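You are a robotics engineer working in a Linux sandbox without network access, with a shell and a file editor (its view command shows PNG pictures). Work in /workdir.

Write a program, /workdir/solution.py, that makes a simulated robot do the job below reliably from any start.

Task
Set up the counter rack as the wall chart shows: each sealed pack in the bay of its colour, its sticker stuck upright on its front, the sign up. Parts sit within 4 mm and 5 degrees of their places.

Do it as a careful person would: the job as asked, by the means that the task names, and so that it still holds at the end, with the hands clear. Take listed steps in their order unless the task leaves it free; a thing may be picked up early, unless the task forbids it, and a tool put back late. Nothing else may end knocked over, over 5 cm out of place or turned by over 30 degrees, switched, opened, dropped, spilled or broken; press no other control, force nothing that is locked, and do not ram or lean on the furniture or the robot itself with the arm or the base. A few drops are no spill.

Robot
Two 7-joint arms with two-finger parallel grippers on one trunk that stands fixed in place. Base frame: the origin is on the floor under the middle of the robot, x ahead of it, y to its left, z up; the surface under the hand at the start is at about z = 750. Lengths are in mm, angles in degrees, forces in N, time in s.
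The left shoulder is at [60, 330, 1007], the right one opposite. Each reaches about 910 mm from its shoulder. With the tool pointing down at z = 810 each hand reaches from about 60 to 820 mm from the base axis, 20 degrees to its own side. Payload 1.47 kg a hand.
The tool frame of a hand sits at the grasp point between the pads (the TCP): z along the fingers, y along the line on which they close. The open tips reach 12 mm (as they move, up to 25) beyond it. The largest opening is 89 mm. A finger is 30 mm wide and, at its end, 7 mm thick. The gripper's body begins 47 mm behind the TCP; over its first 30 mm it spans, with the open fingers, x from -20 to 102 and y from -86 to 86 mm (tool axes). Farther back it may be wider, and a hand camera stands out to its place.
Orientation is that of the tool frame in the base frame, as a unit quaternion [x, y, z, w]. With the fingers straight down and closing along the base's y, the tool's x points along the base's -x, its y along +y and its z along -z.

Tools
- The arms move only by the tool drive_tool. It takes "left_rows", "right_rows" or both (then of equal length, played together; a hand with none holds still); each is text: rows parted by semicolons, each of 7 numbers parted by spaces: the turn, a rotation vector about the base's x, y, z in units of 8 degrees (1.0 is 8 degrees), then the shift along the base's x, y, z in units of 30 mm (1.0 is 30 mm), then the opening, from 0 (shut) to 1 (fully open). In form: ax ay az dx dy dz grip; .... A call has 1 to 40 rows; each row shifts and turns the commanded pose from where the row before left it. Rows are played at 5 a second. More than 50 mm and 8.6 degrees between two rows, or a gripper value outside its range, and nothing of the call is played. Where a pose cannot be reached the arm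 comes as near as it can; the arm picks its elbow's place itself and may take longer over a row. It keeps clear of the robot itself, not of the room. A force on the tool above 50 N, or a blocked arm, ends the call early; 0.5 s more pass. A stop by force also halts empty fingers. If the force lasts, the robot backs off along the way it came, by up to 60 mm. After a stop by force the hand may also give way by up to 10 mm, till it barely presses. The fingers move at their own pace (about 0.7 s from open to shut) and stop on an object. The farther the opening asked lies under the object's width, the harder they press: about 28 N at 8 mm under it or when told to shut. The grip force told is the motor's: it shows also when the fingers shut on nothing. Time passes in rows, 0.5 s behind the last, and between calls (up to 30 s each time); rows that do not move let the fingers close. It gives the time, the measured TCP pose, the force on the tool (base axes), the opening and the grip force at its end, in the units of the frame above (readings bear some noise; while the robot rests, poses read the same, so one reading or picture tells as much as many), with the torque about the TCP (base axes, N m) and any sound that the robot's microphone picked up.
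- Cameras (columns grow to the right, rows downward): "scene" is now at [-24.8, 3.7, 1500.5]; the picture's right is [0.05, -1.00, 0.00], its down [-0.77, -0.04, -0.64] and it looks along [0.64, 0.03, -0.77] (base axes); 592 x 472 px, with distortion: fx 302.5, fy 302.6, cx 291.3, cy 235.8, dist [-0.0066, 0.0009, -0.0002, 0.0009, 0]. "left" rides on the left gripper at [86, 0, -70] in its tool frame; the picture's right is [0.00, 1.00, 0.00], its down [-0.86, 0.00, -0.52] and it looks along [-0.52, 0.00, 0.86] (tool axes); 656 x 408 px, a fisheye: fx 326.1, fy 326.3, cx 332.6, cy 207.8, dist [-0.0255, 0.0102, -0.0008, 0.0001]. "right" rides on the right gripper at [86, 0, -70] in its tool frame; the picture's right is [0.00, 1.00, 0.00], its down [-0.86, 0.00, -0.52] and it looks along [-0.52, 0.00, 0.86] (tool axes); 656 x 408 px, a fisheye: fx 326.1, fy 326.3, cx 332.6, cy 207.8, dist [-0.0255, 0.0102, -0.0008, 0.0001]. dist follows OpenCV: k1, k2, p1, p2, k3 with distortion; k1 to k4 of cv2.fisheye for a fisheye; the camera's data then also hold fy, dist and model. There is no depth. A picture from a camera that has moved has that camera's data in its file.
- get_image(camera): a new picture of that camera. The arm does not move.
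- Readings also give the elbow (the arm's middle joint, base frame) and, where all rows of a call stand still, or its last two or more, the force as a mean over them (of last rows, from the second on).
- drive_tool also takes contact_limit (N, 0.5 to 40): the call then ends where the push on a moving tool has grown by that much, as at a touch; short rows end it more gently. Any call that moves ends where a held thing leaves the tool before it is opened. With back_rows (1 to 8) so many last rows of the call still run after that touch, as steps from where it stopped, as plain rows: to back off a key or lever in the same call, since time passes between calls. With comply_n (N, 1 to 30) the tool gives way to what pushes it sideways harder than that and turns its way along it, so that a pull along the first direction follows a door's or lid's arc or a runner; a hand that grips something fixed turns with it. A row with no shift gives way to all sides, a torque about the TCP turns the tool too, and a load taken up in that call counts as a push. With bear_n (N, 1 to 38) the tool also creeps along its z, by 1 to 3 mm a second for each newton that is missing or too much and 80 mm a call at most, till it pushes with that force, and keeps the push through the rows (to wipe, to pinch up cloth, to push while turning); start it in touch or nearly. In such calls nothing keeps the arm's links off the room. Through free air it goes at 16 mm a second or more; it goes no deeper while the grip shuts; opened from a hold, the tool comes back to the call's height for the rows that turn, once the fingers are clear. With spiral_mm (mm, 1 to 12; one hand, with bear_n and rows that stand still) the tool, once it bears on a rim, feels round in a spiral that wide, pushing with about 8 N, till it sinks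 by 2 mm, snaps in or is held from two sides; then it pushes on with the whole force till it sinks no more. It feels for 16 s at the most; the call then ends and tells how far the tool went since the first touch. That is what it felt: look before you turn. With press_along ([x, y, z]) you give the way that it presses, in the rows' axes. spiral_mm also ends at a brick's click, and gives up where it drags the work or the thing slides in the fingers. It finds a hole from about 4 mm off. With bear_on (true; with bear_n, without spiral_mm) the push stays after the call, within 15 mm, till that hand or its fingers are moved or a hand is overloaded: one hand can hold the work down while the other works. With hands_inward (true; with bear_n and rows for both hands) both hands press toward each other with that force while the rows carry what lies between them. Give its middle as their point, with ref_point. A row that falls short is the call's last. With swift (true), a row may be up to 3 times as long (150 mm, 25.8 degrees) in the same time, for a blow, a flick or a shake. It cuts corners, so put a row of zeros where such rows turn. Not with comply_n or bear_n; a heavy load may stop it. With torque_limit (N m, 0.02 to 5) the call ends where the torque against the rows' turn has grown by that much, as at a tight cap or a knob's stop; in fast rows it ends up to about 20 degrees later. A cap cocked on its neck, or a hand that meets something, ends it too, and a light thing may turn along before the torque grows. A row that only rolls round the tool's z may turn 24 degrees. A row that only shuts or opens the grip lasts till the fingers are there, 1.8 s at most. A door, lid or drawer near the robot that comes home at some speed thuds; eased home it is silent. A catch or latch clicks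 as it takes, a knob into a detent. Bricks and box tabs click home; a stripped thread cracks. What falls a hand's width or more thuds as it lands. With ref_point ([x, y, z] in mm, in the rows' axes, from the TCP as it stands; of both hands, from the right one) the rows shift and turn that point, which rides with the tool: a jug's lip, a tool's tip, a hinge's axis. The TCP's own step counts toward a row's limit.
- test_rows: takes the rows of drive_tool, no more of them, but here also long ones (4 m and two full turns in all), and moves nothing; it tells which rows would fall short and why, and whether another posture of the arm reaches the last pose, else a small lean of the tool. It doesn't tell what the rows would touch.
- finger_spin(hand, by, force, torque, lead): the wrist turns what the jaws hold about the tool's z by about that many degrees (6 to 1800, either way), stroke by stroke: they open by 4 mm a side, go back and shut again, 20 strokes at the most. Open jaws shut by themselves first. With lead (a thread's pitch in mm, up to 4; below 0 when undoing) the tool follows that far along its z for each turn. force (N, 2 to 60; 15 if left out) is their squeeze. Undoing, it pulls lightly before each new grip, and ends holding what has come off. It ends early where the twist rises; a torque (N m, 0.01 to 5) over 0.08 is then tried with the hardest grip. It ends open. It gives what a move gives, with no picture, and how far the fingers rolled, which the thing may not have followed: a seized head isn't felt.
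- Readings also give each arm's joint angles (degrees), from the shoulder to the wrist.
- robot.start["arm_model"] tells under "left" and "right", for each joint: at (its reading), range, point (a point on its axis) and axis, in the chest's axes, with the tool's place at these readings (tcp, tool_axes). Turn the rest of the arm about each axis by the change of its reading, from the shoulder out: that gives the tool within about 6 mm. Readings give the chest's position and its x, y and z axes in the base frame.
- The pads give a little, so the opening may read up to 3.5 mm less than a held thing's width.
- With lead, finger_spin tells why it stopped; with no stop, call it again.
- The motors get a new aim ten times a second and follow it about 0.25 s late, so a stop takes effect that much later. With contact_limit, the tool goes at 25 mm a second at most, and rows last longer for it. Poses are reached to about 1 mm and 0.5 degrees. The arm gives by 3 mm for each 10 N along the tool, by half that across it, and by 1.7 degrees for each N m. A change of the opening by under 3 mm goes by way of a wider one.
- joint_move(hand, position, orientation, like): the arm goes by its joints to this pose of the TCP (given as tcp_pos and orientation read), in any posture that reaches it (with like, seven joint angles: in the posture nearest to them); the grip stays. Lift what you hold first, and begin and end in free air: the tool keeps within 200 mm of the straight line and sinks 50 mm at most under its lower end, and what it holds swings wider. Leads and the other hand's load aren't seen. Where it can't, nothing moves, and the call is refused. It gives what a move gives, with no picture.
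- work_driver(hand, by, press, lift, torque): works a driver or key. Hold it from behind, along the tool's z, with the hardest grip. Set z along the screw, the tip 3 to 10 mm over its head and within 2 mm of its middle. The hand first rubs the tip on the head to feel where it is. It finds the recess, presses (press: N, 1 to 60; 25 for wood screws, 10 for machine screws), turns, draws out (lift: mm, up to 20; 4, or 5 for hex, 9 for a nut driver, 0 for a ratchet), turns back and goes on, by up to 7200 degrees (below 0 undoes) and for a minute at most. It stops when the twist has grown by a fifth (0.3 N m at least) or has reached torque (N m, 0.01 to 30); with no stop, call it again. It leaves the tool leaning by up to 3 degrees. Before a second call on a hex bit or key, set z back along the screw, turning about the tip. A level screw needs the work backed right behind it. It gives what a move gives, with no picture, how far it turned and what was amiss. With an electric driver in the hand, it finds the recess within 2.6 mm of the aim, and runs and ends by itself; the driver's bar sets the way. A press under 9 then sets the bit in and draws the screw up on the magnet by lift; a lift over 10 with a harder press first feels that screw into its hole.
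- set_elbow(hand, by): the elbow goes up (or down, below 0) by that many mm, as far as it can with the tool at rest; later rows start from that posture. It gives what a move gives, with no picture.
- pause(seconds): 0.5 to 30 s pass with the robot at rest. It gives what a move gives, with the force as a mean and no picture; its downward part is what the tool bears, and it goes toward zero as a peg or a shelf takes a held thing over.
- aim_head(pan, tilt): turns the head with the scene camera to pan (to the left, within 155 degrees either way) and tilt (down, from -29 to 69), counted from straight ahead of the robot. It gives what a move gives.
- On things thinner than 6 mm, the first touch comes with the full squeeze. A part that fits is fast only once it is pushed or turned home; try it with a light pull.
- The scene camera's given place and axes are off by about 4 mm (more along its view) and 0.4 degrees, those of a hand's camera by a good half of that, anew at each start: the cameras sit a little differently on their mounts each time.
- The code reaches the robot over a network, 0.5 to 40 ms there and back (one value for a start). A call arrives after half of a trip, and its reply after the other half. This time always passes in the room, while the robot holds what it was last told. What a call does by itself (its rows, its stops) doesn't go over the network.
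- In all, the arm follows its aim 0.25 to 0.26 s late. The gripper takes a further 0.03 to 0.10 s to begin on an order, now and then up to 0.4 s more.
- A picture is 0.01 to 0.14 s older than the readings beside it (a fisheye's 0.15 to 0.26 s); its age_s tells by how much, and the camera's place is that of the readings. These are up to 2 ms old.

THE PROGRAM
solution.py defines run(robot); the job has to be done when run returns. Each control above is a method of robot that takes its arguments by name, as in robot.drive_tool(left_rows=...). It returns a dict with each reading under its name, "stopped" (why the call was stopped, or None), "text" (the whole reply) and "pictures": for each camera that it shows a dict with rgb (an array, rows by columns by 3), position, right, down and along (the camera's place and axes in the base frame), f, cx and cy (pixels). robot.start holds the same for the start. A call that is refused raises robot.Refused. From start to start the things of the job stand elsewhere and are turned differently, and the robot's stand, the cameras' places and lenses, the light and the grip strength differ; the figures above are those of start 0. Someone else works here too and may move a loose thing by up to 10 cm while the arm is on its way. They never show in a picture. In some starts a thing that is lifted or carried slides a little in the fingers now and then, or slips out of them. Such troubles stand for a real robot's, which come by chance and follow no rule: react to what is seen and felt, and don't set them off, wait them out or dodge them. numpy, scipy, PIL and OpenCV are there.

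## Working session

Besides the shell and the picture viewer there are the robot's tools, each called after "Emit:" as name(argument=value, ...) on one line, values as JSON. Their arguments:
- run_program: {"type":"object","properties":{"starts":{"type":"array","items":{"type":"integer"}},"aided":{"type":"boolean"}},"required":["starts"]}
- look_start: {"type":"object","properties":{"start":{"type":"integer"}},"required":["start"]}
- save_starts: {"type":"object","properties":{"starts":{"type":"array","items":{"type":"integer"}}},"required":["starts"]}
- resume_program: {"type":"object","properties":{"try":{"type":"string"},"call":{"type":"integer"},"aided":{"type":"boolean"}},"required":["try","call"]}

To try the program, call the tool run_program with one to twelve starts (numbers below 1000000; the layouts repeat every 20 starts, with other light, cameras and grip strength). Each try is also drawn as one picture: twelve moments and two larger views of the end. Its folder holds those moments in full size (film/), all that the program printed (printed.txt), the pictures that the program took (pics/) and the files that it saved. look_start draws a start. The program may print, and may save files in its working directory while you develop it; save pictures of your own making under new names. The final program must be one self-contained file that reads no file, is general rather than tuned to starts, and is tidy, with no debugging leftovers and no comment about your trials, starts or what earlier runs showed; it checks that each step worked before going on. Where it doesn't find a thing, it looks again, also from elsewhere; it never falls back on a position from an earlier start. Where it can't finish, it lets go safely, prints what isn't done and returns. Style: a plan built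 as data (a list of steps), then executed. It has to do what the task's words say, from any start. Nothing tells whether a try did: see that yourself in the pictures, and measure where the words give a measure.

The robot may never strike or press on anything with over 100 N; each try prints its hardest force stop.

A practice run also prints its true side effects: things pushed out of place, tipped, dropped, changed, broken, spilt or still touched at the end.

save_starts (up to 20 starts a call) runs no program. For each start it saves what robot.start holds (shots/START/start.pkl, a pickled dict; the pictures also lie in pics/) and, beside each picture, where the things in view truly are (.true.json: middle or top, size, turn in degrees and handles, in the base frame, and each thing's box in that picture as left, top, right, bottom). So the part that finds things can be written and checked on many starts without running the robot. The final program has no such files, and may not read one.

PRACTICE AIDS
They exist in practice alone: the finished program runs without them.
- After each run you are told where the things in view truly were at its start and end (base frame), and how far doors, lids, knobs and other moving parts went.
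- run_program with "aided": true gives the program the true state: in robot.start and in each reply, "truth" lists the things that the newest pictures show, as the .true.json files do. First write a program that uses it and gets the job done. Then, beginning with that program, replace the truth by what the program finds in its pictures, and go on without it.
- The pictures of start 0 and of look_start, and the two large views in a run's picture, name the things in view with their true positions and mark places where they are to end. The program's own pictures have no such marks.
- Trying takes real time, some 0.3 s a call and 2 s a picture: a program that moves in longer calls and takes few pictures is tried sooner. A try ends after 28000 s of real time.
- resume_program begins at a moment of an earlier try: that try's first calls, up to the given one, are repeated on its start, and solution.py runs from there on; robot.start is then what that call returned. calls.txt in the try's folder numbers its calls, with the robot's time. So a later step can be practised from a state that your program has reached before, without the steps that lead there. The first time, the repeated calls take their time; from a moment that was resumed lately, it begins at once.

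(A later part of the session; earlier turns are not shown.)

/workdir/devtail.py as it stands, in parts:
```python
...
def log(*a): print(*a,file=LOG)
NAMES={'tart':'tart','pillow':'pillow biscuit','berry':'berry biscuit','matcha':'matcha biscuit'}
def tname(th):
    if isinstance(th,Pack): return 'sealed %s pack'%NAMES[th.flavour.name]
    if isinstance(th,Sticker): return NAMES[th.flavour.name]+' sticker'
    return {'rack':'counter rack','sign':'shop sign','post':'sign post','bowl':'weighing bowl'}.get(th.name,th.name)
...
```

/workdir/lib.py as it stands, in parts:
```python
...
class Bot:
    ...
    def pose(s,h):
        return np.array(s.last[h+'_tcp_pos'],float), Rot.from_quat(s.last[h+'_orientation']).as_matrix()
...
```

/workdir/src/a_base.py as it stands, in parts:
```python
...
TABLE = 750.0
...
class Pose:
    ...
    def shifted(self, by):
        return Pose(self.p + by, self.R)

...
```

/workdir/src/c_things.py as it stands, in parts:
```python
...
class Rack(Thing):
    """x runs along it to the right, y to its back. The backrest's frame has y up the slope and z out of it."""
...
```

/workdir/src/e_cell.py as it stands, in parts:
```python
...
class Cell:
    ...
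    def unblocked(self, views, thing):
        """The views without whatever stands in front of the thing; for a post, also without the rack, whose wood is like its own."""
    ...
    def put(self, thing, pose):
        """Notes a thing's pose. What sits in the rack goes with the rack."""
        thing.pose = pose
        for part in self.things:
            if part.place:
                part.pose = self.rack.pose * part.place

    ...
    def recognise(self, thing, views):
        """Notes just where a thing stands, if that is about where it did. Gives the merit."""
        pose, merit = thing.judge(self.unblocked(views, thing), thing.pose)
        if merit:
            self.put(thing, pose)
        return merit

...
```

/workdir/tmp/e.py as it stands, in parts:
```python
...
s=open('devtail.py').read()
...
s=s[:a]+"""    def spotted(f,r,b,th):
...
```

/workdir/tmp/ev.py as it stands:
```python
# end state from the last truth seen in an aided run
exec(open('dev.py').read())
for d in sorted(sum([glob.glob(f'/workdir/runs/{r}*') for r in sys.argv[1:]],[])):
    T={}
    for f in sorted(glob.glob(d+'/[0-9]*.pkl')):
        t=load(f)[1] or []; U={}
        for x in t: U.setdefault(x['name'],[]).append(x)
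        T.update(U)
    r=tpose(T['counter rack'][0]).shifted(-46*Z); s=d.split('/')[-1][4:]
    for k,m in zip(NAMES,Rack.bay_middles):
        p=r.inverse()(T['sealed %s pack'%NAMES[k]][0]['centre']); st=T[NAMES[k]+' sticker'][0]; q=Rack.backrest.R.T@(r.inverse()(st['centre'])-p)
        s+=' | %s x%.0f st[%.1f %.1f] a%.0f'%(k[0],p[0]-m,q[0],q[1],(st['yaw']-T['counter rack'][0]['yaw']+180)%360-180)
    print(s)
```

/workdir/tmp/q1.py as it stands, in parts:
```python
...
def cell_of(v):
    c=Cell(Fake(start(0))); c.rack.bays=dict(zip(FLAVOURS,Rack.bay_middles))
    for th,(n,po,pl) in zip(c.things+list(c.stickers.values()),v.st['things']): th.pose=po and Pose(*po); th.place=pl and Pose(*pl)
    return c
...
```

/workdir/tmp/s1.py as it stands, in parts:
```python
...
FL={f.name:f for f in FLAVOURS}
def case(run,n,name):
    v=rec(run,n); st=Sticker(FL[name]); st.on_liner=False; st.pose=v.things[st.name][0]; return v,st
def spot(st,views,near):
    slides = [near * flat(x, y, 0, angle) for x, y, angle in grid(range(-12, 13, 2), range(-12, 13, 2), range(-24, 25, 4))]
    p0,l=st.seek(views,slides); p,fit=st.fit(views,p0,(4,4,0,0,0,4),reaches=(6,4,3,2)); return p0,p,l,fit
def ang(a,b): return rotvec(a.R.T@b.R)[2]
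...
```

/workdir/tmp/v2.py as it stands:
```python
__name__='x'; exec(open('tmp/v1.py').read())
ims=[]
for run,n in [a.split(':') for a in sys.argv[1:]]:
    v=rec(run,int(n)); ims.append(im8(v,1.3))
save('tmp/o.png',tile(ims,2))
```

```bash
cd /workdir; grep -h "TROUBLE\|CRASH\|Not done\|sits .* mm" runs/037_*/log.txt | cut -c1-200; grep -c TROUBLE runs/037_*/log.txt; OMP_NUM_THREADS=1 ./py tmp/ev.py 037; sed -n '/stand the right post/,$p' runs/037_start117/log.txt | cut -c1-210 | head -90
```

```text
E TROUBLE the left hand didn't arrive (stopped in row 7 (left hand): the held thing left the tool; the commanded pose is now the measured one)
E TROUBLE the fingers didn't get round the pillow pack
E TROUBLE the right hand can't rise clear of the things
E TROUBLE the right hand can't rise clear of the things
E TROUBLE the right hand can't rise clear of the things
E TROUBLE the right hand can't rise clear of the things
E TROUBLE the right hand can't rise clear of the things
E TROUBLE the right hand can't rise clear of the things
E TROUBLE the right hand can't rise clear of the things
E TROUBLE the right hand can't rise clear of the things
E >> Not done: stand the right post
E >> Not done: put up the sign
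E >> Not done: take the hands clear
runs/037_start110/log.txt:0
runs/037_start111/log.txt:1
runs/037_start112/log.txt:0
runs/037_start113/log.txt:1
runs/037_start114/log.txt:0
runs/037_start115/log.txt:0
runs/037_start116/log.txt:0
runs/037_start117/log.txt:8
runs/037_start118/log.txt:0
runs/037_start119/log.txt:0
start110 | t x1 st[-1.4 0.6] a0 | p x2 st[0.6 1.4] a0 | b x-0 st[0.6 0.5] a0 | m x1 st[0.6 -1.7] a0
start111 | t x-1 st[0.5 0.0] a0 | p x2 st[-0.6 0.5] a0 | b x1 st[-2.5 -1.9] a0 | m x0 st[1.3 1.5] a0
start112 | t x0 st[-1.0 0.6] a0 | p x0 st[1.0 0.6] a0 | b x0 st[0.0 -0.8] a0 | m x-0 st[0.0 0.6] a0
start113 | t x0 st[-1.7 2.0] a1 | p x-0 st[1.2 -0.4] a0 | b x-0 st[0.2 -0.8] a0 | m x-1 st[0.2 1.4] a0
start114 | t x-1 st[-0.4 -0.8] a0 | p x-1 st[0.6 0.1] a0 | b x-1 st[0.6 -0.8] a0 | m x-2 st[0.6 1.4] a0
start115 | t x1 st[1.6 -0.8] a0 | p x-1 st[-0.4 -0.8] a0 | b x1 st[-0.4 -0.8] a0 | m x-0 st[0.6 0.5] a0
start116 | t x1 st[-2.6 0.5] a2 | p x0 st[0.3 1.9] a0 | b x-1 st[1.4 0.6] a0 | m x0 st[0.4 -0.3] a0
start117 | t x-1 st[0.0 1.4] a0 | p x1 st[-1.0 -0.8] a0 | b x-1 st[2.0 -0.4] a0 | m x-1 st[0.0 1.4] a-1
start118 | t x-0 st[-1.0 1.4] a1 | p x1 st[-1.0 0.6] a0 | b x2 st[-0.0 -1.7] a0 | m x0 st[0.0 1.4] a0
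start119 | t x1 st[-1.0 0.6] a0 | p x-2 st[0.0 -1.7] a0 | b x-1 st[1.0 0.6] a-1 | m x-2 st[0.0 0.1] a0
E >> stand the right post
E plan None
E drag post right [-26.  15.   0.]
  #288 drive l park/go [ 330  557 1081] F [0.3, -1.0, -0.3] w 30.3  
  #290 drive r hover/go [420 -40 857] F [-0.7, 0.0, 0.3] w 0.0  
  #292 pic r drag/hover/look
E recog post True fit 0.80 like 0.67 moved [1.7 0.1] err [-0.8 -1.5  0. ] y25.6 t0/90
  #293 drive r approach/drag/feel [423 -38 792] F [0.0, -0.6, -0.7] w 0.0  
  #294 drive r approach/drag/press [424 -38 788] F [-0.8, -1.6, 5.8] w 0.0  
  #295 drive r approach/drag/press [398 -23 788] F [0.3, -0.9, 4.3] w 0.0  
  #296 drive r approach/drag [397 -22 858] F [-0.2, 0.4, -0.7] w 0.0  
  #298 pic r approach/drag/look
E recog post True fit 0.80 like 0.70 moved [1.2 1.5] err [-1.  -0.7  0. ] y-35.9 t0/90
E plan ('post', 'right', 'lean 45', 25)
  #299 drive r approach/hover/go [ 397  -23 1055] F [0.3, -0.8, 0.6] w 32.0  
  #300 joint_move REFUSED it found no way there; nothing moved
E >> stand the right post: it found no way there; nothing moved
  #301 joint r clear_hands/park/go/swing [ 330 -560 1080] F [0.2, 0.1, 0.2] w 32.0  [-56 -25  12 122   5  82 134]
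  #302 joint r carry_out/survey/go/swing [ 510 -229 1057] F [-0.2, 0.1, -0.5] w 32.0  [  65   -6  -50  106   -4   78 -164]
  #303 drive r survey/go [ 510 -230 1050] F [-0.6, 0.3, -0.1] w 88.5  
  #305 pic r carry_out/survey/look
  #306 drive r survey/park/go [ 510 -231 1057] F [0.6, 0.4, 0.2] w 88.5  
  #307 joint r survey/park/go/swing [ 330 -560 1080] F [-0.3, -0.5, 1.0] w 88.5  [-54 -25  11 122   5  82 135]
  #309 drive l survey/go [ 510  100 1048] F [0.2, -0.3, -1.3] w 88.9  
  #311 pic l carry_out/survey/look
  #313 drive l survey/go [ 512  391 1054] F [-0.1, 0.5, 0.0] w 88.9  
  #315 pic l carry_out/survey/look
  #317 drive l park/go [ 330  559 1080] F [-0.1, 0.2, -0.3] w 88.9  
E recog rack True fit 0.68 like 0.62 moved [0.2 0.8] err [1.1 0.  0. ] y0.1 t0/0
E find rack False False err [1.1 0.  0. ] y0.1 t0/0
E recog rack True fit 0.70 like 0.62 moved [0.  0.1] err [1.2 0.  0. ] y0.1 t0/0
E recog sign True fit 0.39 like 0.69 moved [0.8 0.2] err [-1.2 -0.3  0. ] y0.2 t0/0
E find sign False False err [-1.2 -0.3  0. ] y0.2 t0/0
E recog sticker stand True fit 0.85 like 0.79 moved [1.1 0. ] err [1.4 0.7 0. ] y-0.2 t0/0
E recog bowl True fit 0.84 like 0.70 moved [0.7 0. ] err [-3.  -1.9  0. ] y-89.9 t0/0
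E find bowl False False err [-3.  -1.9  0. ] y-89.9 t0/0
E recog post True fit 0.70 like 0.74 moved [1.5 0.3] err [-1.5  0.7  0. ] y-35.5 t0/90
E find post False False err [-1.5  0.7  0. ] y-35.5 t0/90
E plan ('post', 'right', 'lean 45', 25)
  #319 drive r hover/go [393  42 847] F [0.0, -0.3, -0.4] w 31.8  
  #321 pic r approach/hover/look
E recog post True fit 1.00 like 0.61 moved [2.7 0.3] err [ 0.6 -0.9  0. ] y-35.9 t0/90
  #323 drive r install/grasp [396  44 838] F [0.5, -0.6, 0.3] w 31.8  
  #324 drive r install/grasp/feel [397  44 782] F [0.0, 0.5, -0.6] w 31.8  
  #326 pic r lies_between_fingers/look
E between post True fit 1.00 [0.4 0.1] err [ 0.6 -0.9  0. ] y-35.9 t0/90
  #327 drive r install/grasp/grip [397  45 782] F [0.5, 0.6, -0.1] w 14.1  
  #328 drive r carry_out/install [ 582 -142 1046] F [0.2, -0.1, -0.1] w 14.1  
  #329 drive l install/watcher/go [ 329  559 1190] F [0.5, -0.1, 0.2] w 88.9  
  #330 joint_move REFUSED it found no way there; nothing moved
E >> stand the right post: it found no way there; nothing moved
  #332 drive l park/go [ 331  558 1078] F [1.3, -0.6, -0.3] w 88.9  
  #333 drive r put_down/carry [397  44 822] F [0.6, 0.5, -0.2] w 14.1  
  #334 drive r clear_hands/put_down/feel [396  45 782] F [-0.2, 0.1, 2.1] w 14.1  
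  #335 drive r put_down/let_go/grip [396  45 780] F [-0.4, 0.8, 0.0] w 30.0  
  #336 drive r let_go/back_off [396  85 820] F [0.4, 0.0, 0.3] w 30.0  
  #337 drive r clear_hands/park/go [386  74 887] F [-0.6, 0.2, 0.6] w 30.0  
E TROUBLE the right hand can't rise clear of the things
E >> stand the right post: the right hand can't rise clear of the things
  #338 drive r carry_out/clear_hands [386 100 916] F [-0.8, -0.4, -0.1] w 30.0  
  #339 drive r clear_hands/park/go [380  90 945] F [-0.5, -0.4, 0.0] w 30.0  
E TROUBLE the right hand can't rise clear of the things
E >> stand the right post: the right hand can't rise clear of the things
  #340 drive r carry_out/clear_hands [380  97 952] F [0.0, -0.4, -0.8] w 30.0  
  #341 drive r clear_hands/park/go [380  97 952] F [0.3, 0.5, 0.2] w 30.0  
E TROUBLE the right hand can't rise clear of the things
E >> stand the right post: the right hand can't rise clear of the things
E >> take the hands clear
  #342 drive r clear_hands/park/go [380  97 952] F [-0.2, 0.7, 0.1] w 30.0  
E TROUBLE the right hand can't rise clear of the things
E >> take the hands clear: the right hand can't rise clear of the things
  #343 drive r clear_hands/park/go [380  97 952] F [0.2, 0.7, 0.2] w 30.0  
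E TROUBLE the right hand can't rise clear of the things
E >> take the hands clear: the right hand can't rise clear of the things
  #344 drive r clear_hands/park/go [380  97 952] F [0.6, -0.1, 0.1] w 30.0  
E TROUBLE the right hand can't rise clear of the things
E >> take the hands clear: the right hand can't rise clear of the things
  #345 drive r clear_hands/park/go [380  97 952] F [0.3, -0.1, 0.9] w 30.0  
E TROUBLE the right hand can't rise clear of the things
E >> take the hands clear: the right hand can't rise clear of the things
  #346 drive r clear_hands/park/go [380  97 952] F [0.2, -0.1, 0.1] w 30.0  
E TROUBLE the right hand can't rise clear of the things
E >> take the hands clear: the right hand can't rise clear of the things
E >> Not done: stand the right post
E >> Not done: put up the sign
E >> Not done: take the hands clear
E END clock 616.9 calls 346 real 1006 cpu 26 {'test_rows': 16, 'drive_tool': 679, 'pause': 67, 'get_image': 105, 'joint_move': 108}
```

```bash
cd /workdir; grep -h "E spot" runs/037_*/log.txt | paste - - | sed 's/E spot//g; s/sticker//g; s/ like [0-9.]*//g; s/\[-\?0\. *-\?0\. */[/g; s/ fit / /g; s/  */ /g' | cut -c1-190
```

```text
 tart measure 1.00 moved [-1. -0. 0.6] [1.2] err [-0.1 -0.3 1. ] y-0.4 t100/100	 tart check 1.00 moved [3 -0. ] [0.4] err [ 0.9 -0.2 -0.7] y0.1 t60/60
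 pillow measure 0.96 moved [ 0.5 -0.8 0.1] [0.1] err [ 0.3 -0.8 -0.1] y-0.1 t100/100	 pillow check 1.00 moved [ 1. 1.3 -0. ] [0.2] err [ 0.2 -0.6 -0.3] y-0.1 t60/60
 berry measure 1.00 moved [ 0.5 1.9 -0.2] [-0.8] err [ 0.3 -0.6 -0.2] y-0.1 t100/100	 berry check 1.00 moved [ 0.1 0.8 -0. ] [0.1] err [ 0.5 0.2 -0.5] y-0.2 t60/60
 matcha measure 1.00 moved [ 0.3 0. -0.1] [0.6] err [ 0.6 -1.3 0. ] y-0.4 t100/100	 matcha check 1.00 moved [-0.1 -2. 0. ] [0.3] err [-0.4 -0.4 -0.2] y-0.0 t60/60
 tart measure 1.00 moved [0.1 0.6 0.5] [0.7] err [0.4 0.2 0. ] y0.0 t100/100	 tart check 1.00 moved [0.1 0.1 0. ] [-0.5] err [ 0.5 -0.5 -0.4] y-0.2 t60/60
 pillow measure 1.00 moved [-0.3 2.6 0.5] [0.4] err [0.9 0.1 0.4] y-0.0 t100/99	 pillow check 1.00 moved [-0.1 -0.1 0. ] [-0.1] err [ 0.3 -0.7 -0.5] y-0.1 t60/60
 berry measure 1.00 moved [-0.1 -1.7 -0.5] [ 0. -0. 0.6] err [ 0.6 -1.2 -0. ] y-0.4 t100/100	 berry check 1.00 moved [-2.2 -1.4 0. ] [ 0. -0. 0.2] err [ 0.1 -0.1 0.2] y0.1 t60/60
 matcha measure 1.00 moved [ 2. -0.2 -0.9] [1.4] err [ 0.7 -0.9 0. ] y-0.0 t100/99	 matcha check 1.00 moved [0.9 1.4 0. ] [-0.5] err [ 0.5 -0.4 -0.5] y-0.2 t60/60
 tart measure 1.00 moved [ 0.6 -0.5 -0.7] [0.4] err [-0.5 -0.4 -0.8] y-0.2 t100/100	 tart check 1.00 moved [-0.3 0.8 0. ] [0.5] err [-0.5 0.2 -0.5] y0.1 t60/60
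 pillow measure 1.00 moved [ 0.7 -0.7 -0.6] [ 0. -0. -0.4] err [-0.5 -1. -0.4] y-0.3 t100/100	 pillow check 1.00 moved [1.3 0.3 0. ] [ 0. -0. -0.1] err [ 0.5 0. -1.1] y-0.3 t60/60
 berry measure 1.00 moved [2 -0.7] [1.3] err [ 0.1 -0.5 -0.6] y0.3 t100/100	 berry check 1.00 moved [-0.4 -0.2 0. ] [0.1] err [-0.6 0.5 -0.8] y-0.1 t60/60
 matcha measure 1.00 moved [ 0.2 -0.6 -1. ] [1.5] err [-0. -1. -1.6] y-0.5 t100/100	 matcha check 1.00 moved [ 0.5 -0. -0. ] [-0.1] err [-0.2 -0.4 -0.9] y-0.1 t60/60
 tart measure 1.00 moved [-0.8 -0.5 0.1] [ 0. -0. 0.5] err [-0.1 -1.3 -0.6] y0.2 t100/100	 tart check 1.00 moved [-0.7 1.5 0. ] [0.7] err [ 0.3 -0.8 0.4] y-0.2 t60/60
 pillow measure 1.00 moved [ 0. -0.1 0.2] [0.2] err [ 0.6 -0.6 0.5] y-0.4 t100/100	 pillow check 1.00 moved [ 0.8 -0.5 0. ] [0.2] err [ 0.2 -0.3 0.1] y0.5 t60/60
 berry measure 1.00 moved [-1.5 0.1 0.4] [1.4] err [-0.3 0.3 0.9] y-0.0 t100/100	 berry check 1.00 moved [ 0.8 -0.9 -0. ] [ 0. -0. 0.2] err [ 0.4 -0.6 0. ] y0.5 t60/60
 matcha measure 1.00 moved [-0.7 -0.6 -0.3] [1.3] err [ 0.5 -1. -0.5] y0.4 t100/99	 matcha check 1.00 moved [-0.6 1.5 0. ] [0.] err [ 0.7 -0.5 -0.1] y0.4 t60/60
 tart measure 1.00 moved [-0.5 1.9 -0.1] [ 0. -0. 0.3] err [-1.5 -0.3 -0.4] y0.0 t100/100	 tart check 1.00 moved [ 0.4 -0.7 -0. ] [0.] err [-0.2 -0.1 -0.7] y-0.0 t60/60
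 pillow measure 1.00 moved [-1.2 1.9 0.5] [0.8] err [-2. 0.8 0.7] y-0.2 t100/100	 pillow check 1.00 moved [ 0.6 -0.3 0. ] [-0.1] err [-0.4 -0.8 -0.7] y-0.2 t60/60
 berry measure 1.00 moved [-1.1 0.8 0.5] [ 0. 0. -0.1] err [-1.3 0.6 0.8] y-0.1 t100/99	 berry check 1.00 moved [ 0. -1. 0.] [0.1] err [-0.2 -0.1 -1.1] y-0.1 t60/60
 matcha measure 1.00 moved [-1. -0.2 0.2] [ 0. -0. 0.6] err [-1.1 0.3 0.1] y-0.5 t100/99	 matcha check 1.00 moved [-0.5 1.5 0. ] [-0.4] err [-0.9 0.1 -1.1] y-0.3 t60/60
 tart measure 1.00 moved [-0. 1.6 0.4] [1.1] err [-1.4 0.4 0.6] y0.1 t100/100	 tart check 1.00 moved [ 1.5 -1.2 0. ] [ 0. 0. -0.2] err [-0.6 -0.6 -0.7] y0.0 t60/60
 pillow measure 1.00 moved [-0.1 1.9 0.6] [ 0. -0. -0.3] err [-1.4 0.5 0.9] y0.3 t100/99	 pillow check 1.00 moved [-1. -1.1 -0. ] [-0.4] err [-0.2 -0.5 -0.6] y-0.1 t60/60
 berry measure 1.00 moved [-0.5 3. 0.1] [-0.3] err [-1.2 -0. 0.8] y0.4 t100/100	 berry check 1.00 moved [-0.1 -0.8 -0. ] [0.] err [-0.4 -0.1 -0.8] y0.1 t60/60
 matcha measure 1.00 moved [-1. 0.9 -0.2] [0.5] err [-1.3 0.1 -0.1] y0.0 t100/100	 matcha check 1.00 moved [1.6 0.8 0. ] [ 0. -0. -0.] err [1 -0.3] y0.1 t60/60
 tart measure 0.88 moved [ 0.6 -4.6 -0.6] [-1.7] err [ 0.7 -0.4 0.1] y5.0 t100/100	 tart check 1.00 moved [-1.2 0.2 -0. ] [4.3] err [ 0.2 -0.5 -0.3] y0.1 t60/60
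 pillow measure 1.00 moved [ 0.6 -1.1 0.2] [ 0. -0. 0.9] err [ 0.2 -1.5 -0.7] y-0.4 t100/100	 pillow check 1.00 moved [1. 1.2 0. ] [ 0. -0. -0.] err [ 0.2 -0.5 -0.8] y-0.2 t60/60
 berry measure 1.00 moved [1. 0.2 0.3] [0.2] err [-0.1 -0.1 -0.2] y-0.3 t100/100	 berry check 1.00 moved [ 0.8 0.6 -0. ] [0.1] err [-0.1 0. -0.5] y-0.2 t60/60
 matcha measure 1.00 moved [ 0.4 -1.2 -0.4] [1.5] err [-0.4 -0.8 -0.3] y-0.3 t100/99	 matcha check 1.00 moved [ 1.5 -0.3 0. ] [-0.3] err [ 0. 0.1 -0.1] y-0.3 t60/60
 tart measure 1.00 moved [-0.6 0.9 1. ] [-0.2] err [ 1.4 -1.2 0.8] y-0.1 t100/100	 tart check 1.00 moved [-0.2 1.2 0. ] [0.] err [ 1.1 -1.2 0.5] y-0.3 t60/60
 pillow measure 1.00 moved [-0.5 0.2 0.9] [ 0. -0. 1.2] err [ 1.7 -0.4 0.9] y0.3 t100/99	 pillow check 1.00 moved [-0.1 -0.9 0. ] [0.6] err [ 1.1 -1.3 1.1] y-0.0 t60/60
 berry measure 1.00 moved [0.4 2.5 0.3] [ 0. -0. 0.3] err [ 1.7 -1.3 0.7] y-0.5 t100/100	 berry check 1.00 moved [ 1.1 -0.5 -0. ] [ 0. -0. 0.] err [ 0.6 -1.1 1.5] y-0.3 t60/60
 matcha measure 1.00 moved [ 1.3 -0.4 -0.2] [0.5] err [ 2.1 -1.1 -0.3] y0.4 t100/100	 matcha check 1.00 moved [-0.5 1.6 0. ] [ 0. 0. -0.3] err [ 1.7 -0.7 0.4] y0.6 t60/60
 tart measure 1.00 moved [-1.5 -1. 0.5] [1.8] err [-0.8 0.2 0.8] y0.0 t100/100	 tart check 1.00 moved [-1. 0.9 0. ] [0.6] err [-1.2 -1.2 0.1] y-0.5 t60/60
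 pillow measure 1.00 moved [-0.3 0.4 0.6] [ 0. -0. -0.5] err [-0.5 -0.4 0.2] y-0.5 t100/100	 pillow check 1.00 moved [-0.1 0.5 0. ] [0.2] err [-0.5 -0.1 -0.5] y0.2 t60/60
 berry measure 1.00 moved [-2. -0.4 0.3] [0.7] err [-1. -1. 0.5] y0.0 t100/100	 berry check 1.00 moved [ 0.6 -1.7 0. ] [0.2] err [-0.5 -0.3 -0. ] y0.2 t60/60
 matcha measure 1.00 moved [-1.5 -0.4 -0.2] [ 0. 0. -0.1] err [ 0.1 -1.7 -0.3] y-0.2 t100/100	 matcha check 1.00 moved [ 0.5 1.1 -0. ] [-0.] err [-0.3 -1. 0. ] y0.2 t60/60
 tart measure 1.00 moved [-1.1 -0.2 -1. ] [ 0. -0. 1.8] err [-2. -1. -0.7] y-0.4 t100/100	 tart check 1.00 moved [-0.1 0.1 0. ] [-0.] err [-1.3 -0.2 -1.1] y-0.1 t60/60
 pillow measure 1.00 moved [-0.1 3.2 -0.6] [1.3] err [-1.7 -0.4 0. ] y-0.2 t100/100	 pillow check 1.00 moved [-1.4 -1.4 0. ] [0.1] err [-1.8 0.4 -0.6] y-0.1 t60/60
 berry measure 1.00 moved [ 0.5 1.7 -0.7] [0.3] err [-1.6 -0.2 -0.3] y-0.5 t100/100	 berry check 1.00 moved [1.1 0.2 0. ] [ 0. -0. -0.3] err [-0.7 -0. -1.2] y0.7 t60/60
 matcha measure 1.00 moved [-0.5 -0.5 -0.9] [0.6] err [-1.5 -0.4 -1.2] y-0.3 t100/100	 matcha check 1.00 moved [-1.4 -0. -0. ] [0.1] err [-0.9 0.2 -2. ] y-0.1 t60/60
```

```bash
cd /workdir; cat > tmp/s9.py <<'E'
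import glob,re,sys,numpy as np
np.set_printoptions(suppress=True,precision=2,linewidth=200)
M=[];S=[]
for f in sorted(sum([glob.glob(f'/workdir/runs/{r}_*/log.txt') for r in sys.argv[1:]],[])):
    aim=np.zeros(3); row=[]; s=[]
    for l in open(f):
        if l.startswith('E spot') and 'check' in l:
            seen=np.array(re.findall(r'\[([^\]]*)\]',l)[0].split(),float); row.append(seen-aim); s.append(seen); aim=aim-0.4*np.clip(seen,-3,3)
    if len(row)==4: M.append(row); S.append(s)
M=np.array(M); S=np.array(S); print('raw mean',M.mean((0,1)),'sd',M.std((0,1)),'between',M.mean(1).std(0),'within',np.sqrt(M.var(1,ddof=1).mean(0)),'with feed',S.std((0,1)))
E
python3 tmp/s9.py 037; grep -B2 "E spot tart" runs/037_start116/log.txt | cut -c1-150; sed -n '/stick on the tart/,/lay/p' runs/037_start116/log.txt | cut -c1-150
```

```text
raw mean [0.12 0.1  0.  ] sd [0.84 0.97 0.  ] between [0.44 0.63 0.  ] within [0.83 0.85 0.  ] with feed [0.88 0.98 0.  ]
  #144 pic l spot/look/look
E recog rack True fit 0.95 like 0.59 moved [1.6 0.2] err [-0.9  0.5  0. ] y-0.0 t0/0
E spot tart sticker measure fit 0.88 like 0.85 moved [ 0.6 -4.6 -0.6] [-0.   0.  -1.7] err [ 0.7 -0.4  0.1] y5.0 t100/100
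--
  #159 pic l spot/look/look
E recog rack True fit 0.95 like 0.59 moved [0.1 0.1] err [-0.7  0.7  0. ] y-0.1 t0/0
E spot tart sticker check fit 1.00 like 0.89 moved [-1.2  0.2 -0. ] [-0.   0.   4.3] err [ 0.2 -0.5 -0.3] y0.1 t60/60
E >> stick on the tart sticker
  #127 drive l carry_out/stick/go [ 550 -132 1026] F [0.2, 0.2, 0.3] w 0.0  
  #128 joint l carry_out/stick/go/swing [ 522  216 1025] F [-0.7, 0.6, -0.5] w 0.0  [  3  -8 -13 133  71  67 172]
  #129 drive l stick/go [523 218 887] F [-0.4, -0.4, -0.1] w 0.0  
  #131 drive r find_on_liner/go [ 537 -378  915] F [-0.2, 0.2, 0.3] w 39.3  
  #133 pic r find_on_liner/look
E recog sticker stand True fit 1.00 like 0.85 moved [1.7 0.3] err [-0.4  0.6  0. ] y0.5 t0/0
E liner tart sticker True fit 1.00 like 0.89 err [-0.7  0.6 -1.9] y0.5 t60/60
  #135 drive r peel/go [ 592 -368  885] F [0.1, 0.1, -0.1] w 20.4  
  #137 pic r fetch/peel/look
  #138 drive r fetch/peel/feel [ 586 -352  842] F [0.4, -1.1, 0.0] w 20.4  
  #139 drive r fetch/peel/grip [ 586 -353  842] F [-0.4, 0.5, 0.5] w 0.5  
  #140 drive r fetch/peel [ 569 -357  850] F [-0.4, -0.3, 0.6] w 0.5  
  #141 drive r stick/carry [560  90 897] F [1.2, 0.0, 0.0] w 0.5  
  #142 drive r carry_out/stick [559  90 877] F [-0.1, 0.1, 0.0] w 0.5  
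  #144 pic l spot/look/look
E recog rack True fit 0.95 like 0.59 moved [1.6 0.2] err [-0.9  0.5  0. ] y-0.0 t0/0
E spot tart sticker measure fit 0.88 like 0.85 moved [ 0.6 -4.6 -0.6] [-0.   0.  -1.7] err [ 0.7 -0.4  0.1] y5.0 t100/100
  #145 drive r stick/lay [580  94 875] F [-0.2, 0.5, 0.5] w 0.5  
```

```bash
cd /workdir; sed -i 's/(4,4,0,0,0,4),reaches=(6,4,3,2)/(4,4,3,0,0,30),reaches=(6,5,4,3,2)/' tmp/s1.py; ./py tmp/s1.py 037_start116:144:tart 037_start115:$(grep -m1 "pic l spot" runs/037_start115/log.txt | sed 's/ *#\([0-9]*\).*/\1/'):tart 030_start61:185:pillow; cp tmp/o.png tmp/o1.png; ./py tmp/v2.py 037_start116:144 037_start116:137; ./py -c "
import cv2,numpy as np
a=cv2.imread('tmp/o1.png'); b=cv2.imread('tmp/o.png'); w=max(a.shape[1],b.shape[1]); cv2.imwrite('tmp/o.png',np.vstack([np.pad(x,((0,0),(0,w-x.shape[1]),(0,0))) for x in (a,b)]))"
```

```text
037_start116:144:tart seek 0.0 fit -1.560451993709519 0.8444274873401133 0.8846153846153846
037_start115:157:tart seek 0.0 fit 1.0944423717557081 0.7733069636144405 1.0
030_start61:185:pillow seek -12.000000000000002 fit -10.721187542999298 0.7132989235707269 1.0
```

View /workdir/tmp/o.png

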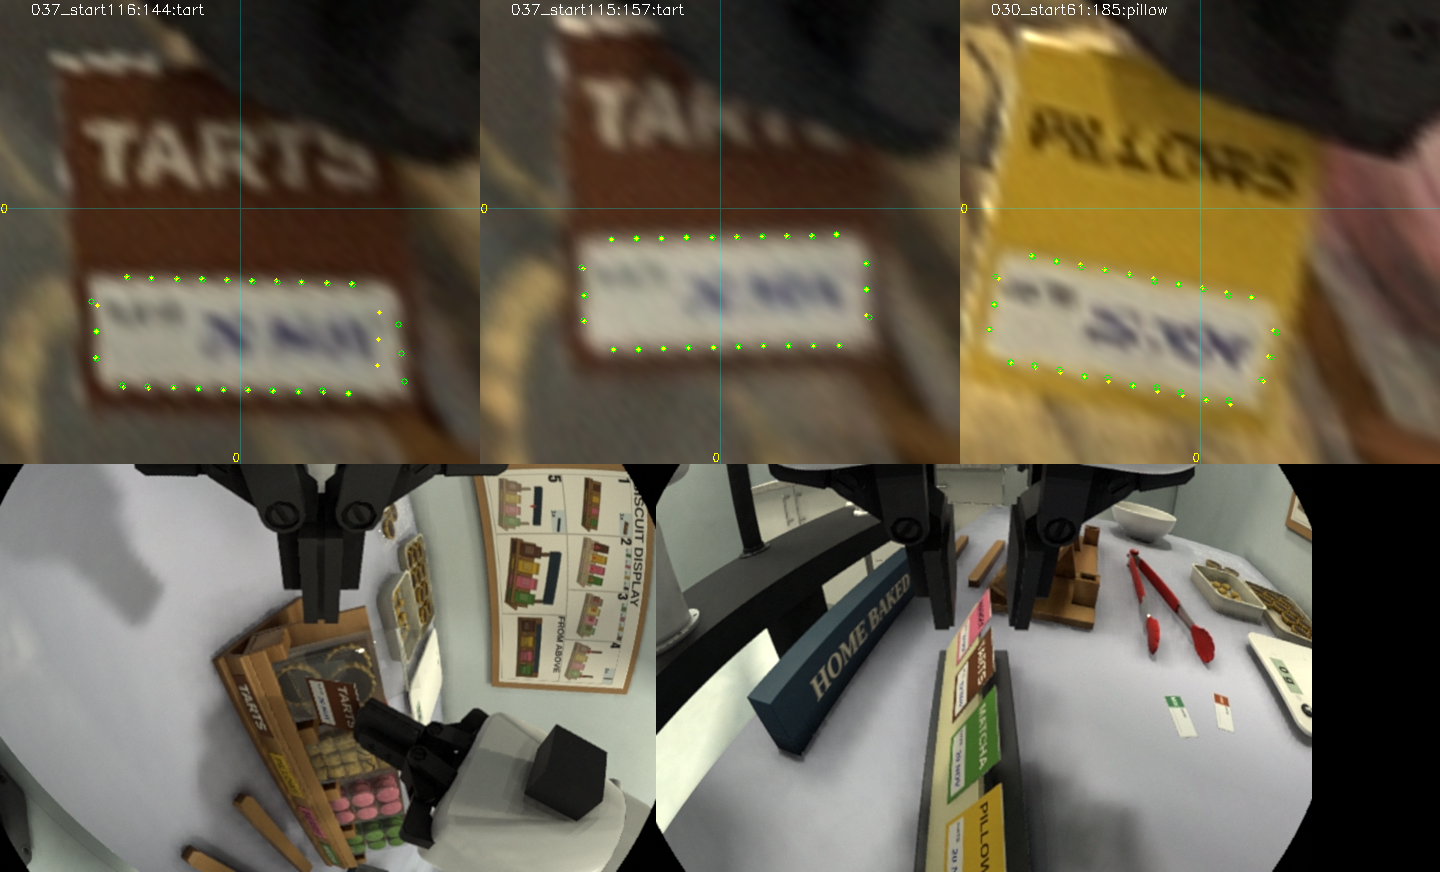

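```bash
cd /workdir; cat > tmp/s10.py <<'E'
import sys; sys.argv=sys.argv[:1]; exec(open('tmp/s1.py').read())
import re
cases=[]
for f in sorted(glob.glob('/workdir/runs/03[0147]_*/log.txt')):
    last=None; r=f.split('/')[-2]; pend=None
    for l in open(f):
        if ' pic ' in l: last=int(l.split()[0][1:])
        if l.startswith('E spot'):
            m=re.findall(r'\[([^\]]*)\]',l); a=float(m[1].split()[2])
            if pend is None: pend=(r,last,l.split()[2],a)
            else: cases.append(pend+(a,)); pend=None
res={}
for r,n,nm,a_used,a_end in cases:
    v,st=case(r,n,nm); c=cell_of(v); c.recognise(c.rack,[v]); pk=c.packs[FL[nm]]; F=c.rack.pose.R@Rack.backrest.R
    q,fit=c.rack.fit(c.unblocked([v],c.rack),c.rack.pose,(8,8,1.5,0,0,5),reaches=(3,2,2)); lift=(TABLE-q.p[2])*Z; c.put(c.rack,q.shifted(lift)); v.pose=v.pose.shifted(lift)
    t=v.T[NAMES[nm]+' sticker'][0]; tp=np.array(v.T['sealed %s pack'%NAMES[nm]][0]['centre']); p0=spot(st,[v],st.pose)[0]
    for free in ((4,4,3,0,0,30),(4,4,3,0,1,30),(4,4,3,0,2,30),(4,4,3,0,4,30),(4,4,1,0,4,30),(4,4,3,0,10,30),(4,4,3,2,4,30)):
        p,fit=st.fit([v],p0,free,reaches=(6,5,4,3,2))
        yaw=(np.degrees(np.arctan2(p.x[1],p.x[0]))-t['yaw']+90)%180-90
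        row=np.r_[((pk.pose.p-p.p)-(tp-t['centre']))@F,yaw,a_end+a_used-ang(st.pose,p),fit]
        res.setdefault(free,[]).append(row)
        if (r,n) in (('037_start116',144),('030_start61',185)): print(r,free,row)
for k,R in res.items(): R=np.array(R); print(k,'mean',R.mean(0),'sd',R.std(0),'max',abs(R-R.mean(0)).max(0))
E
OMP_NUM_THREADS=1 ./py tmp/s10.py
```

```text
030_start61 (4, 4, 3, 0, 0, 30) [-0.56  0.1   0.53 -0.08 -0.27  1.  ]
030_start61 (4, 4, 3, 0, 1, 30) [-0.58  0.11  0.6  -0.19 -0.38  1.  ]
030_start61 (4, 4, 3, 0, 2, 30) [-0.62  0.12  0.68 -0.34 -0.52  1.  ]
030_start61 (4, 4, 3, 0, 4, 30) [-0.66  0.13  0.75 -0.49 -0.65  1.  ]
030_start61 (4, 4, 1, 0, 4, 30) [-0.16 -0.01 -0.07 -0.26 -0.43  1.  ]
030_start61 (4, 4, 3, 0, 10, 30) [-0.67  0.14  0.79 -0.57 -0.72  1.  ]
030_start61 (4, 4, 3, 2, 4, 30) [-0.44  0.2   0.23 -0.38 -0.58  1.  ]
037_start116 (4, 4, 3, 0, 0, 30) [-0.72  0.22  0.03  5.    4.33  0.88]
037_start116 (4, 4, 3, 0, 1, 30) [-0.78  0.14 -0.43  4.69  4.03  0.85]
037_start116 (4, 4, 3, 0, 2, 30) [-0.53  0.02 -1.05  2.84  2.18  1.  ]
037_start116 (4, 4, 3, 0, 4, 30) [-0.47  0.12 -0.45  0.13 -0.54  1.  ]
037_start116 (4, 4, 1, 0, 4, 30) [-0.25  0.05 -0.81  0.25 -0.41  1.  ]
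037_start116 (4, 4, 3, 0, 10, 30) [-0.66  0.23  0.17 -0.84 -1.49  1.  ]
037_start116 (4, 4, 3, 2, 4, 30) [-0.33  0.14 -0.75  0.19 -0.49  1.  ]
(4, 4, 3, 0, 0, 30) mean [-0.01  0.14  0.57 -0.04 -0.02  1.  ] sd [0.76 0.38 1.02 0.53 0.65 0.01] max [2.89 1.06 2.81 5.04 4.35 0.11]
(4, 4, 3, 0, 1, 30) mean [-0.03  0.15  0.63 -0.26 -0.24  1.  ] sd [0.77 0.38 1.   0.55 0.67 0.01] max [2.92 1.03 2.84 4.94 4.27 0.15]
(4, 4, 3, 0, 2, 30) mean [-0.08  0.17  0.79 -0.6  -0.59  1.  ] sd [0.78 0.39 1.   0.67 0.79 0.  ] max [2.96 0.99 2.98 3.44 2.78 0.04]
(4, 4, 3, 0, 4, 30) mean [-0.15  0.2   0.96 -0.91 -0.9   1.  ] sd [0.8  0.39 1.01 0.89 0.99 0.  ] max [3.   0.96 3.18 2.2  2.94 0.04]
(4, 4, 1, 0, 4, 30) mean [ 0.07  0.15  0.62 -0.8  -0.79  1.  ] sd [0.83 0.39 1.07 0.91 1.   0.  ] max [3.02 0.98 3.32 2.06 2.83 0.04]
(4, 4, 3, 0, 10, 30) mean [-0.18  0.22  1.06 -1.05 -1.04  1.  ] sd [0.81 0.4  1.03 1.02 1.1  0.  ] max [3.02 0.96 3.28 2.45 3.05 0.04]
(4, 4, 3, 2, 4, 30) mean [-0.02  0.23  0.7  -0.86 -0.86  1.  ] sd [0.8  0.4  1.05 0.89 0.99 0.  ] max [2.96 0.97 3.47 2.15 2.98 0.04]
```

```bash
cd /workdir; ls; wc -l src/*.py; cat src/d_control.py
```

```text
__pycache__
crop.py
dev.py
devtail.py
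devtail_old.py
e1.py
e2.py
e3.py
ed.py
kin.py
lib.py
mk.sh
mont.py
pics
py
runs
shots
solution.py
src
start0
tmp
vis.py
x1.py
x10.py
x11.py
x12.py
x13.py
x14.py
x2.py
x3.py
x4.py
x5.py
x6.py
x7.py
x8.py
x9.py
x_common.py
xa.py
  264 src/a_base.py
  137 src/b_hand.py
  314 src/c_things.py
  162 src/d_control.py
  197 src/e_cell.py
  263 src/f_parts.py
  154 src/g_stickers.py
   65 src/z_run.py
 1556 total


# ---------------------------------------------------------------- moving the arms

class Trouble(Exception):
    """A step can't go on as planned."""


class Kinematics:
    def __init__(self, start, side):
        model = start["arm_model"][side]
        chest = Pose(start["chest position"], np.transpose(start["chest axes"]))
        self.home, self.limits = np.array(model["at"]), np.array(model["range"])
        self.points = chest(model["point"])
        self.axes = np.array([unit(chest.R @ axis) for axis in model["axis"]])
        self.tool = chest * Pose(model["tcp"], np.transpose(model["tool_axes"]))

    def forward(self, joints):
        """The tool's pose, a point on each joint's axis, and the axes."""
        turns = Rotation.from_rotvec(self.axes * (joints - self.home)[:, None], degrees=True).as_matrix()
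        R, p, points, axes = np.eye(3), np.zeros(3), [], []
        for step, point, axis in zip(turns, self.points, self.axes):
            points.append(R @ point + p)
            axes.append(R @ axis)
            R, p = R @ step, points[-1] - R @ step @ point
        return Pose(p, R) * self.tool, np.array(points), np.array(axes)

    def inverse(self, goal, joints):
        """The joint angles near the given ones that reach the goal, or None. A shift of 300 mm counts as a radian."""
        for _ in range(25):
            tool, points, axes = self.forward(joints)
            miss = np.r_[(goal.p - tool.p) / 300, np.radians(rotvec(goal.R @ tool.R.T))]
            if np.linalg.norm(miss) < 0.004:
                return joints
            jacobian = np.vstack([np.cross(axes, tool.p - points).T / 300, axes.T])
            step = np.degrees(jacobian.T @ np.linalg.solve(jacobian @ jacobian.T + 1e-3 * np.eye(6), miss))
            joints = np.clip(joints + step * min(1, 30 / abs(step).max()), self.limits[:, 0] + 2, self.limits[:, 1] - 2)
        return None

    def strain(self, joints):
        """Grows near the joints' limits, with a stretched arm or wrist, and with a low elbow or wrist."""
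        play = np.minimum(joints - self.limits[:, 0], self.limits[:, 1] - joints)
        elbow, wrist = self.forward(joints)[1][3:5, 2] - TABLE
        lacks = np.r_[20 - play, 0.7 * (60 - joints[3]), 0.7 * (20 - abs(joints[5])), (350 - elbow) / 5, (190 - wrist) / 2]
        return np.sum(np.maximum(0, lacks) ** 2) / 10 + abs(joints[2]) / 15

    def follow(self, path, joints):
        """The greatest strain on the way along the path from these joint angles."""
        worst = 0
        for goal in path:
            joints = self.inverse(goal, joints)
            if joints is None:
                return np.inf
            worst = max(worst, self.strain(joints))
        return worst

    def posture(self, path):
        """The easiest joint angles for path[0] from which the rest of the path can be followed, and the strain."""
        to_goal = path[0].p - self.points[0]
        bearing = np.degrees(np.arctan2(to_goal[1], to_goal[0])) * np.sign(self.axes[0][2])
        best = None, np.inf
        for swivel in (0, 50, -50):
            for roll in (-110, 0, 110):
                joints = self.inverse(path[0], np.array([bearing + swivel, -10, -0.8 * swivel, 110, 0, 70, roll]))
                if joints is not None and self.strain(joints) < best[1] - 1:
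                    strain = self.follow(path, joints)
                    best = (joints, strain) if strain < best[1] else best
        return best


class Hand:
    def __init__(self, robot, side, readings):
        self.robot, self.side, self.readings = robot, side, readings
        self.outward = Y if side == "left" else -Y
        self.arm = Kinematics(robot.start, side)
        self.aim, self.opening = self.pose, FULL_OPENING
        self.mount_error, self.table_colour = None, GREY
        self.load, self.hold = None, None

    def _read(self, name):
        return np.array(self.readings[f"{self.side}_{name}"], float)

    pose = property(lambda self: Pose(self._read("tcp_pos"), Rotation.from_quat(self._read("orientation")).as_matrix()))
    joints = property(lambda self: self._read("joint angles"))
    width = property(lambda self: float(self._read("grip_width")))

    def solids(self):
        return [solid.carried(self.pose) for solid in hand_solids(self.width)]

    def skin(self):
        """Points all over the hand and what it holds, in the tool's frame."""
        return np.vstack([skin_of(hand_solids(self.width), 25), self.hold(skin_of(self.load.shape))])

    def _note(self, reply, goal, slack):
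        """Takes in a reply. A push by either hand resets the commanded pose, so `aim` is drawn toward the readings."""
        self.readings.update(reply)
        if self.load:
            self.load.pose = self.pose * self.hold
        distance, angle = self.pose.gap(goal)
        on_course = not reply["stopped"] and distance < slack and angle < slack / 2
        self.aim = goal.toward(self.pose, 0.35 if on_course else 1)
        return on_course

    def _rows(self, poses):
        """The rows that lead from the pose last commanded through these poses."""
        rows = [(*rotvec(end.R @ start.R.T) / 8, *(end.p - start.p) / 30, self.opening / FULL_OPENING)
                for start, end in zip([self.aim, *poses], poses)]
        return {f"{self.side}_rows": ";".join(" ".join(f"{value:.5f}" for value in row) for row in rows)}

    def reaches(self, path):
        return "fall short" not in self.robot.test_rows(**self._rows(thinned(path, 40)))["text"]

    def drive(self, *goals, step=25.0, rest=1, **options):
        """Goes straight from goal to goal, `step` mm a row at most. Tells whether it arrived."""
        poses = between([self.aim, *goals], step, min(8.2, step / 1.5)) + [(self.aim, *goals)[-1]] * rest
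        for first in range(0, len(poses), 40):
            batch = poses[first:first + 40]
            if not self._note(self.robot.drive_tool(**self._rows(batch), **options), batch[-1], 6 + step / 5):
                return False
        return True

    def move(self, *goals, **options):
        if not self.drive(*goals, **options):
            raise Trouble(f"the {self.side} hand didn't arrive ({self.readings['stopped'] or 'out of reach'})")

    def feel(self, *goals, step=5.0):
        """Goes slowly and stops at a touch. Tells whether it arrived."""
        return self.drive(*goals, step=step, contact_limit=5)

    def press(self, direction, *goals, **options):
        """Bears lightly along the direction, while standing or on the way through the goals."""
        self.drive(*goals, step=4, rest=1 if goals else 10, bear_n=3, press_along=direction.tolist(), **options)
        self.aim = self.pose

    def grip(self, opening):
        if opening != self.opening:
            self.opening = opening
            self.drive(rest=3)

    def back_off(self, distance):
        self.move(self.aim * Pose(-distance * Z), step=10)

    def swing(self, goal, joints):
        """Goes by its joints, through free air."""
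        reply = self.robot.joint_move(hand=self.side, position=goal.p.tolist(), like=joints.tolist(),
                                      orientation=Rotation.from_matrix(goal.R).as_quat().tolist())
        if not self._note(reply, goal, 8):
            raise Trouble(f"the {self.side} hand didn't arrive ({reply['stopped']})")

    def aloft(self, pose, height, joints):
        """The pose at that height at least, drawn in toward the shoulder as far as the arm needs it."""
        pose = pose.shifted(max(0, height - pose.p[2]) * Z)
        inward = unit((self.arm.points[0] - pose.p) * (1, 1, 0))
        for by in range(0, 200, 20):
            reaching = self.arm.inverse(pose.shifted(by * inward), joints)
            if reaching is not None and reaching[3] > 45:
                return pose.shifted(by * inward), reaching
        return pose, joints

    def picture(self):
        self.readings.update(self.robot.pause(seconds=0.5))
        return self.robot.get_image(camera=self.side)["pictures"][self.side]
```

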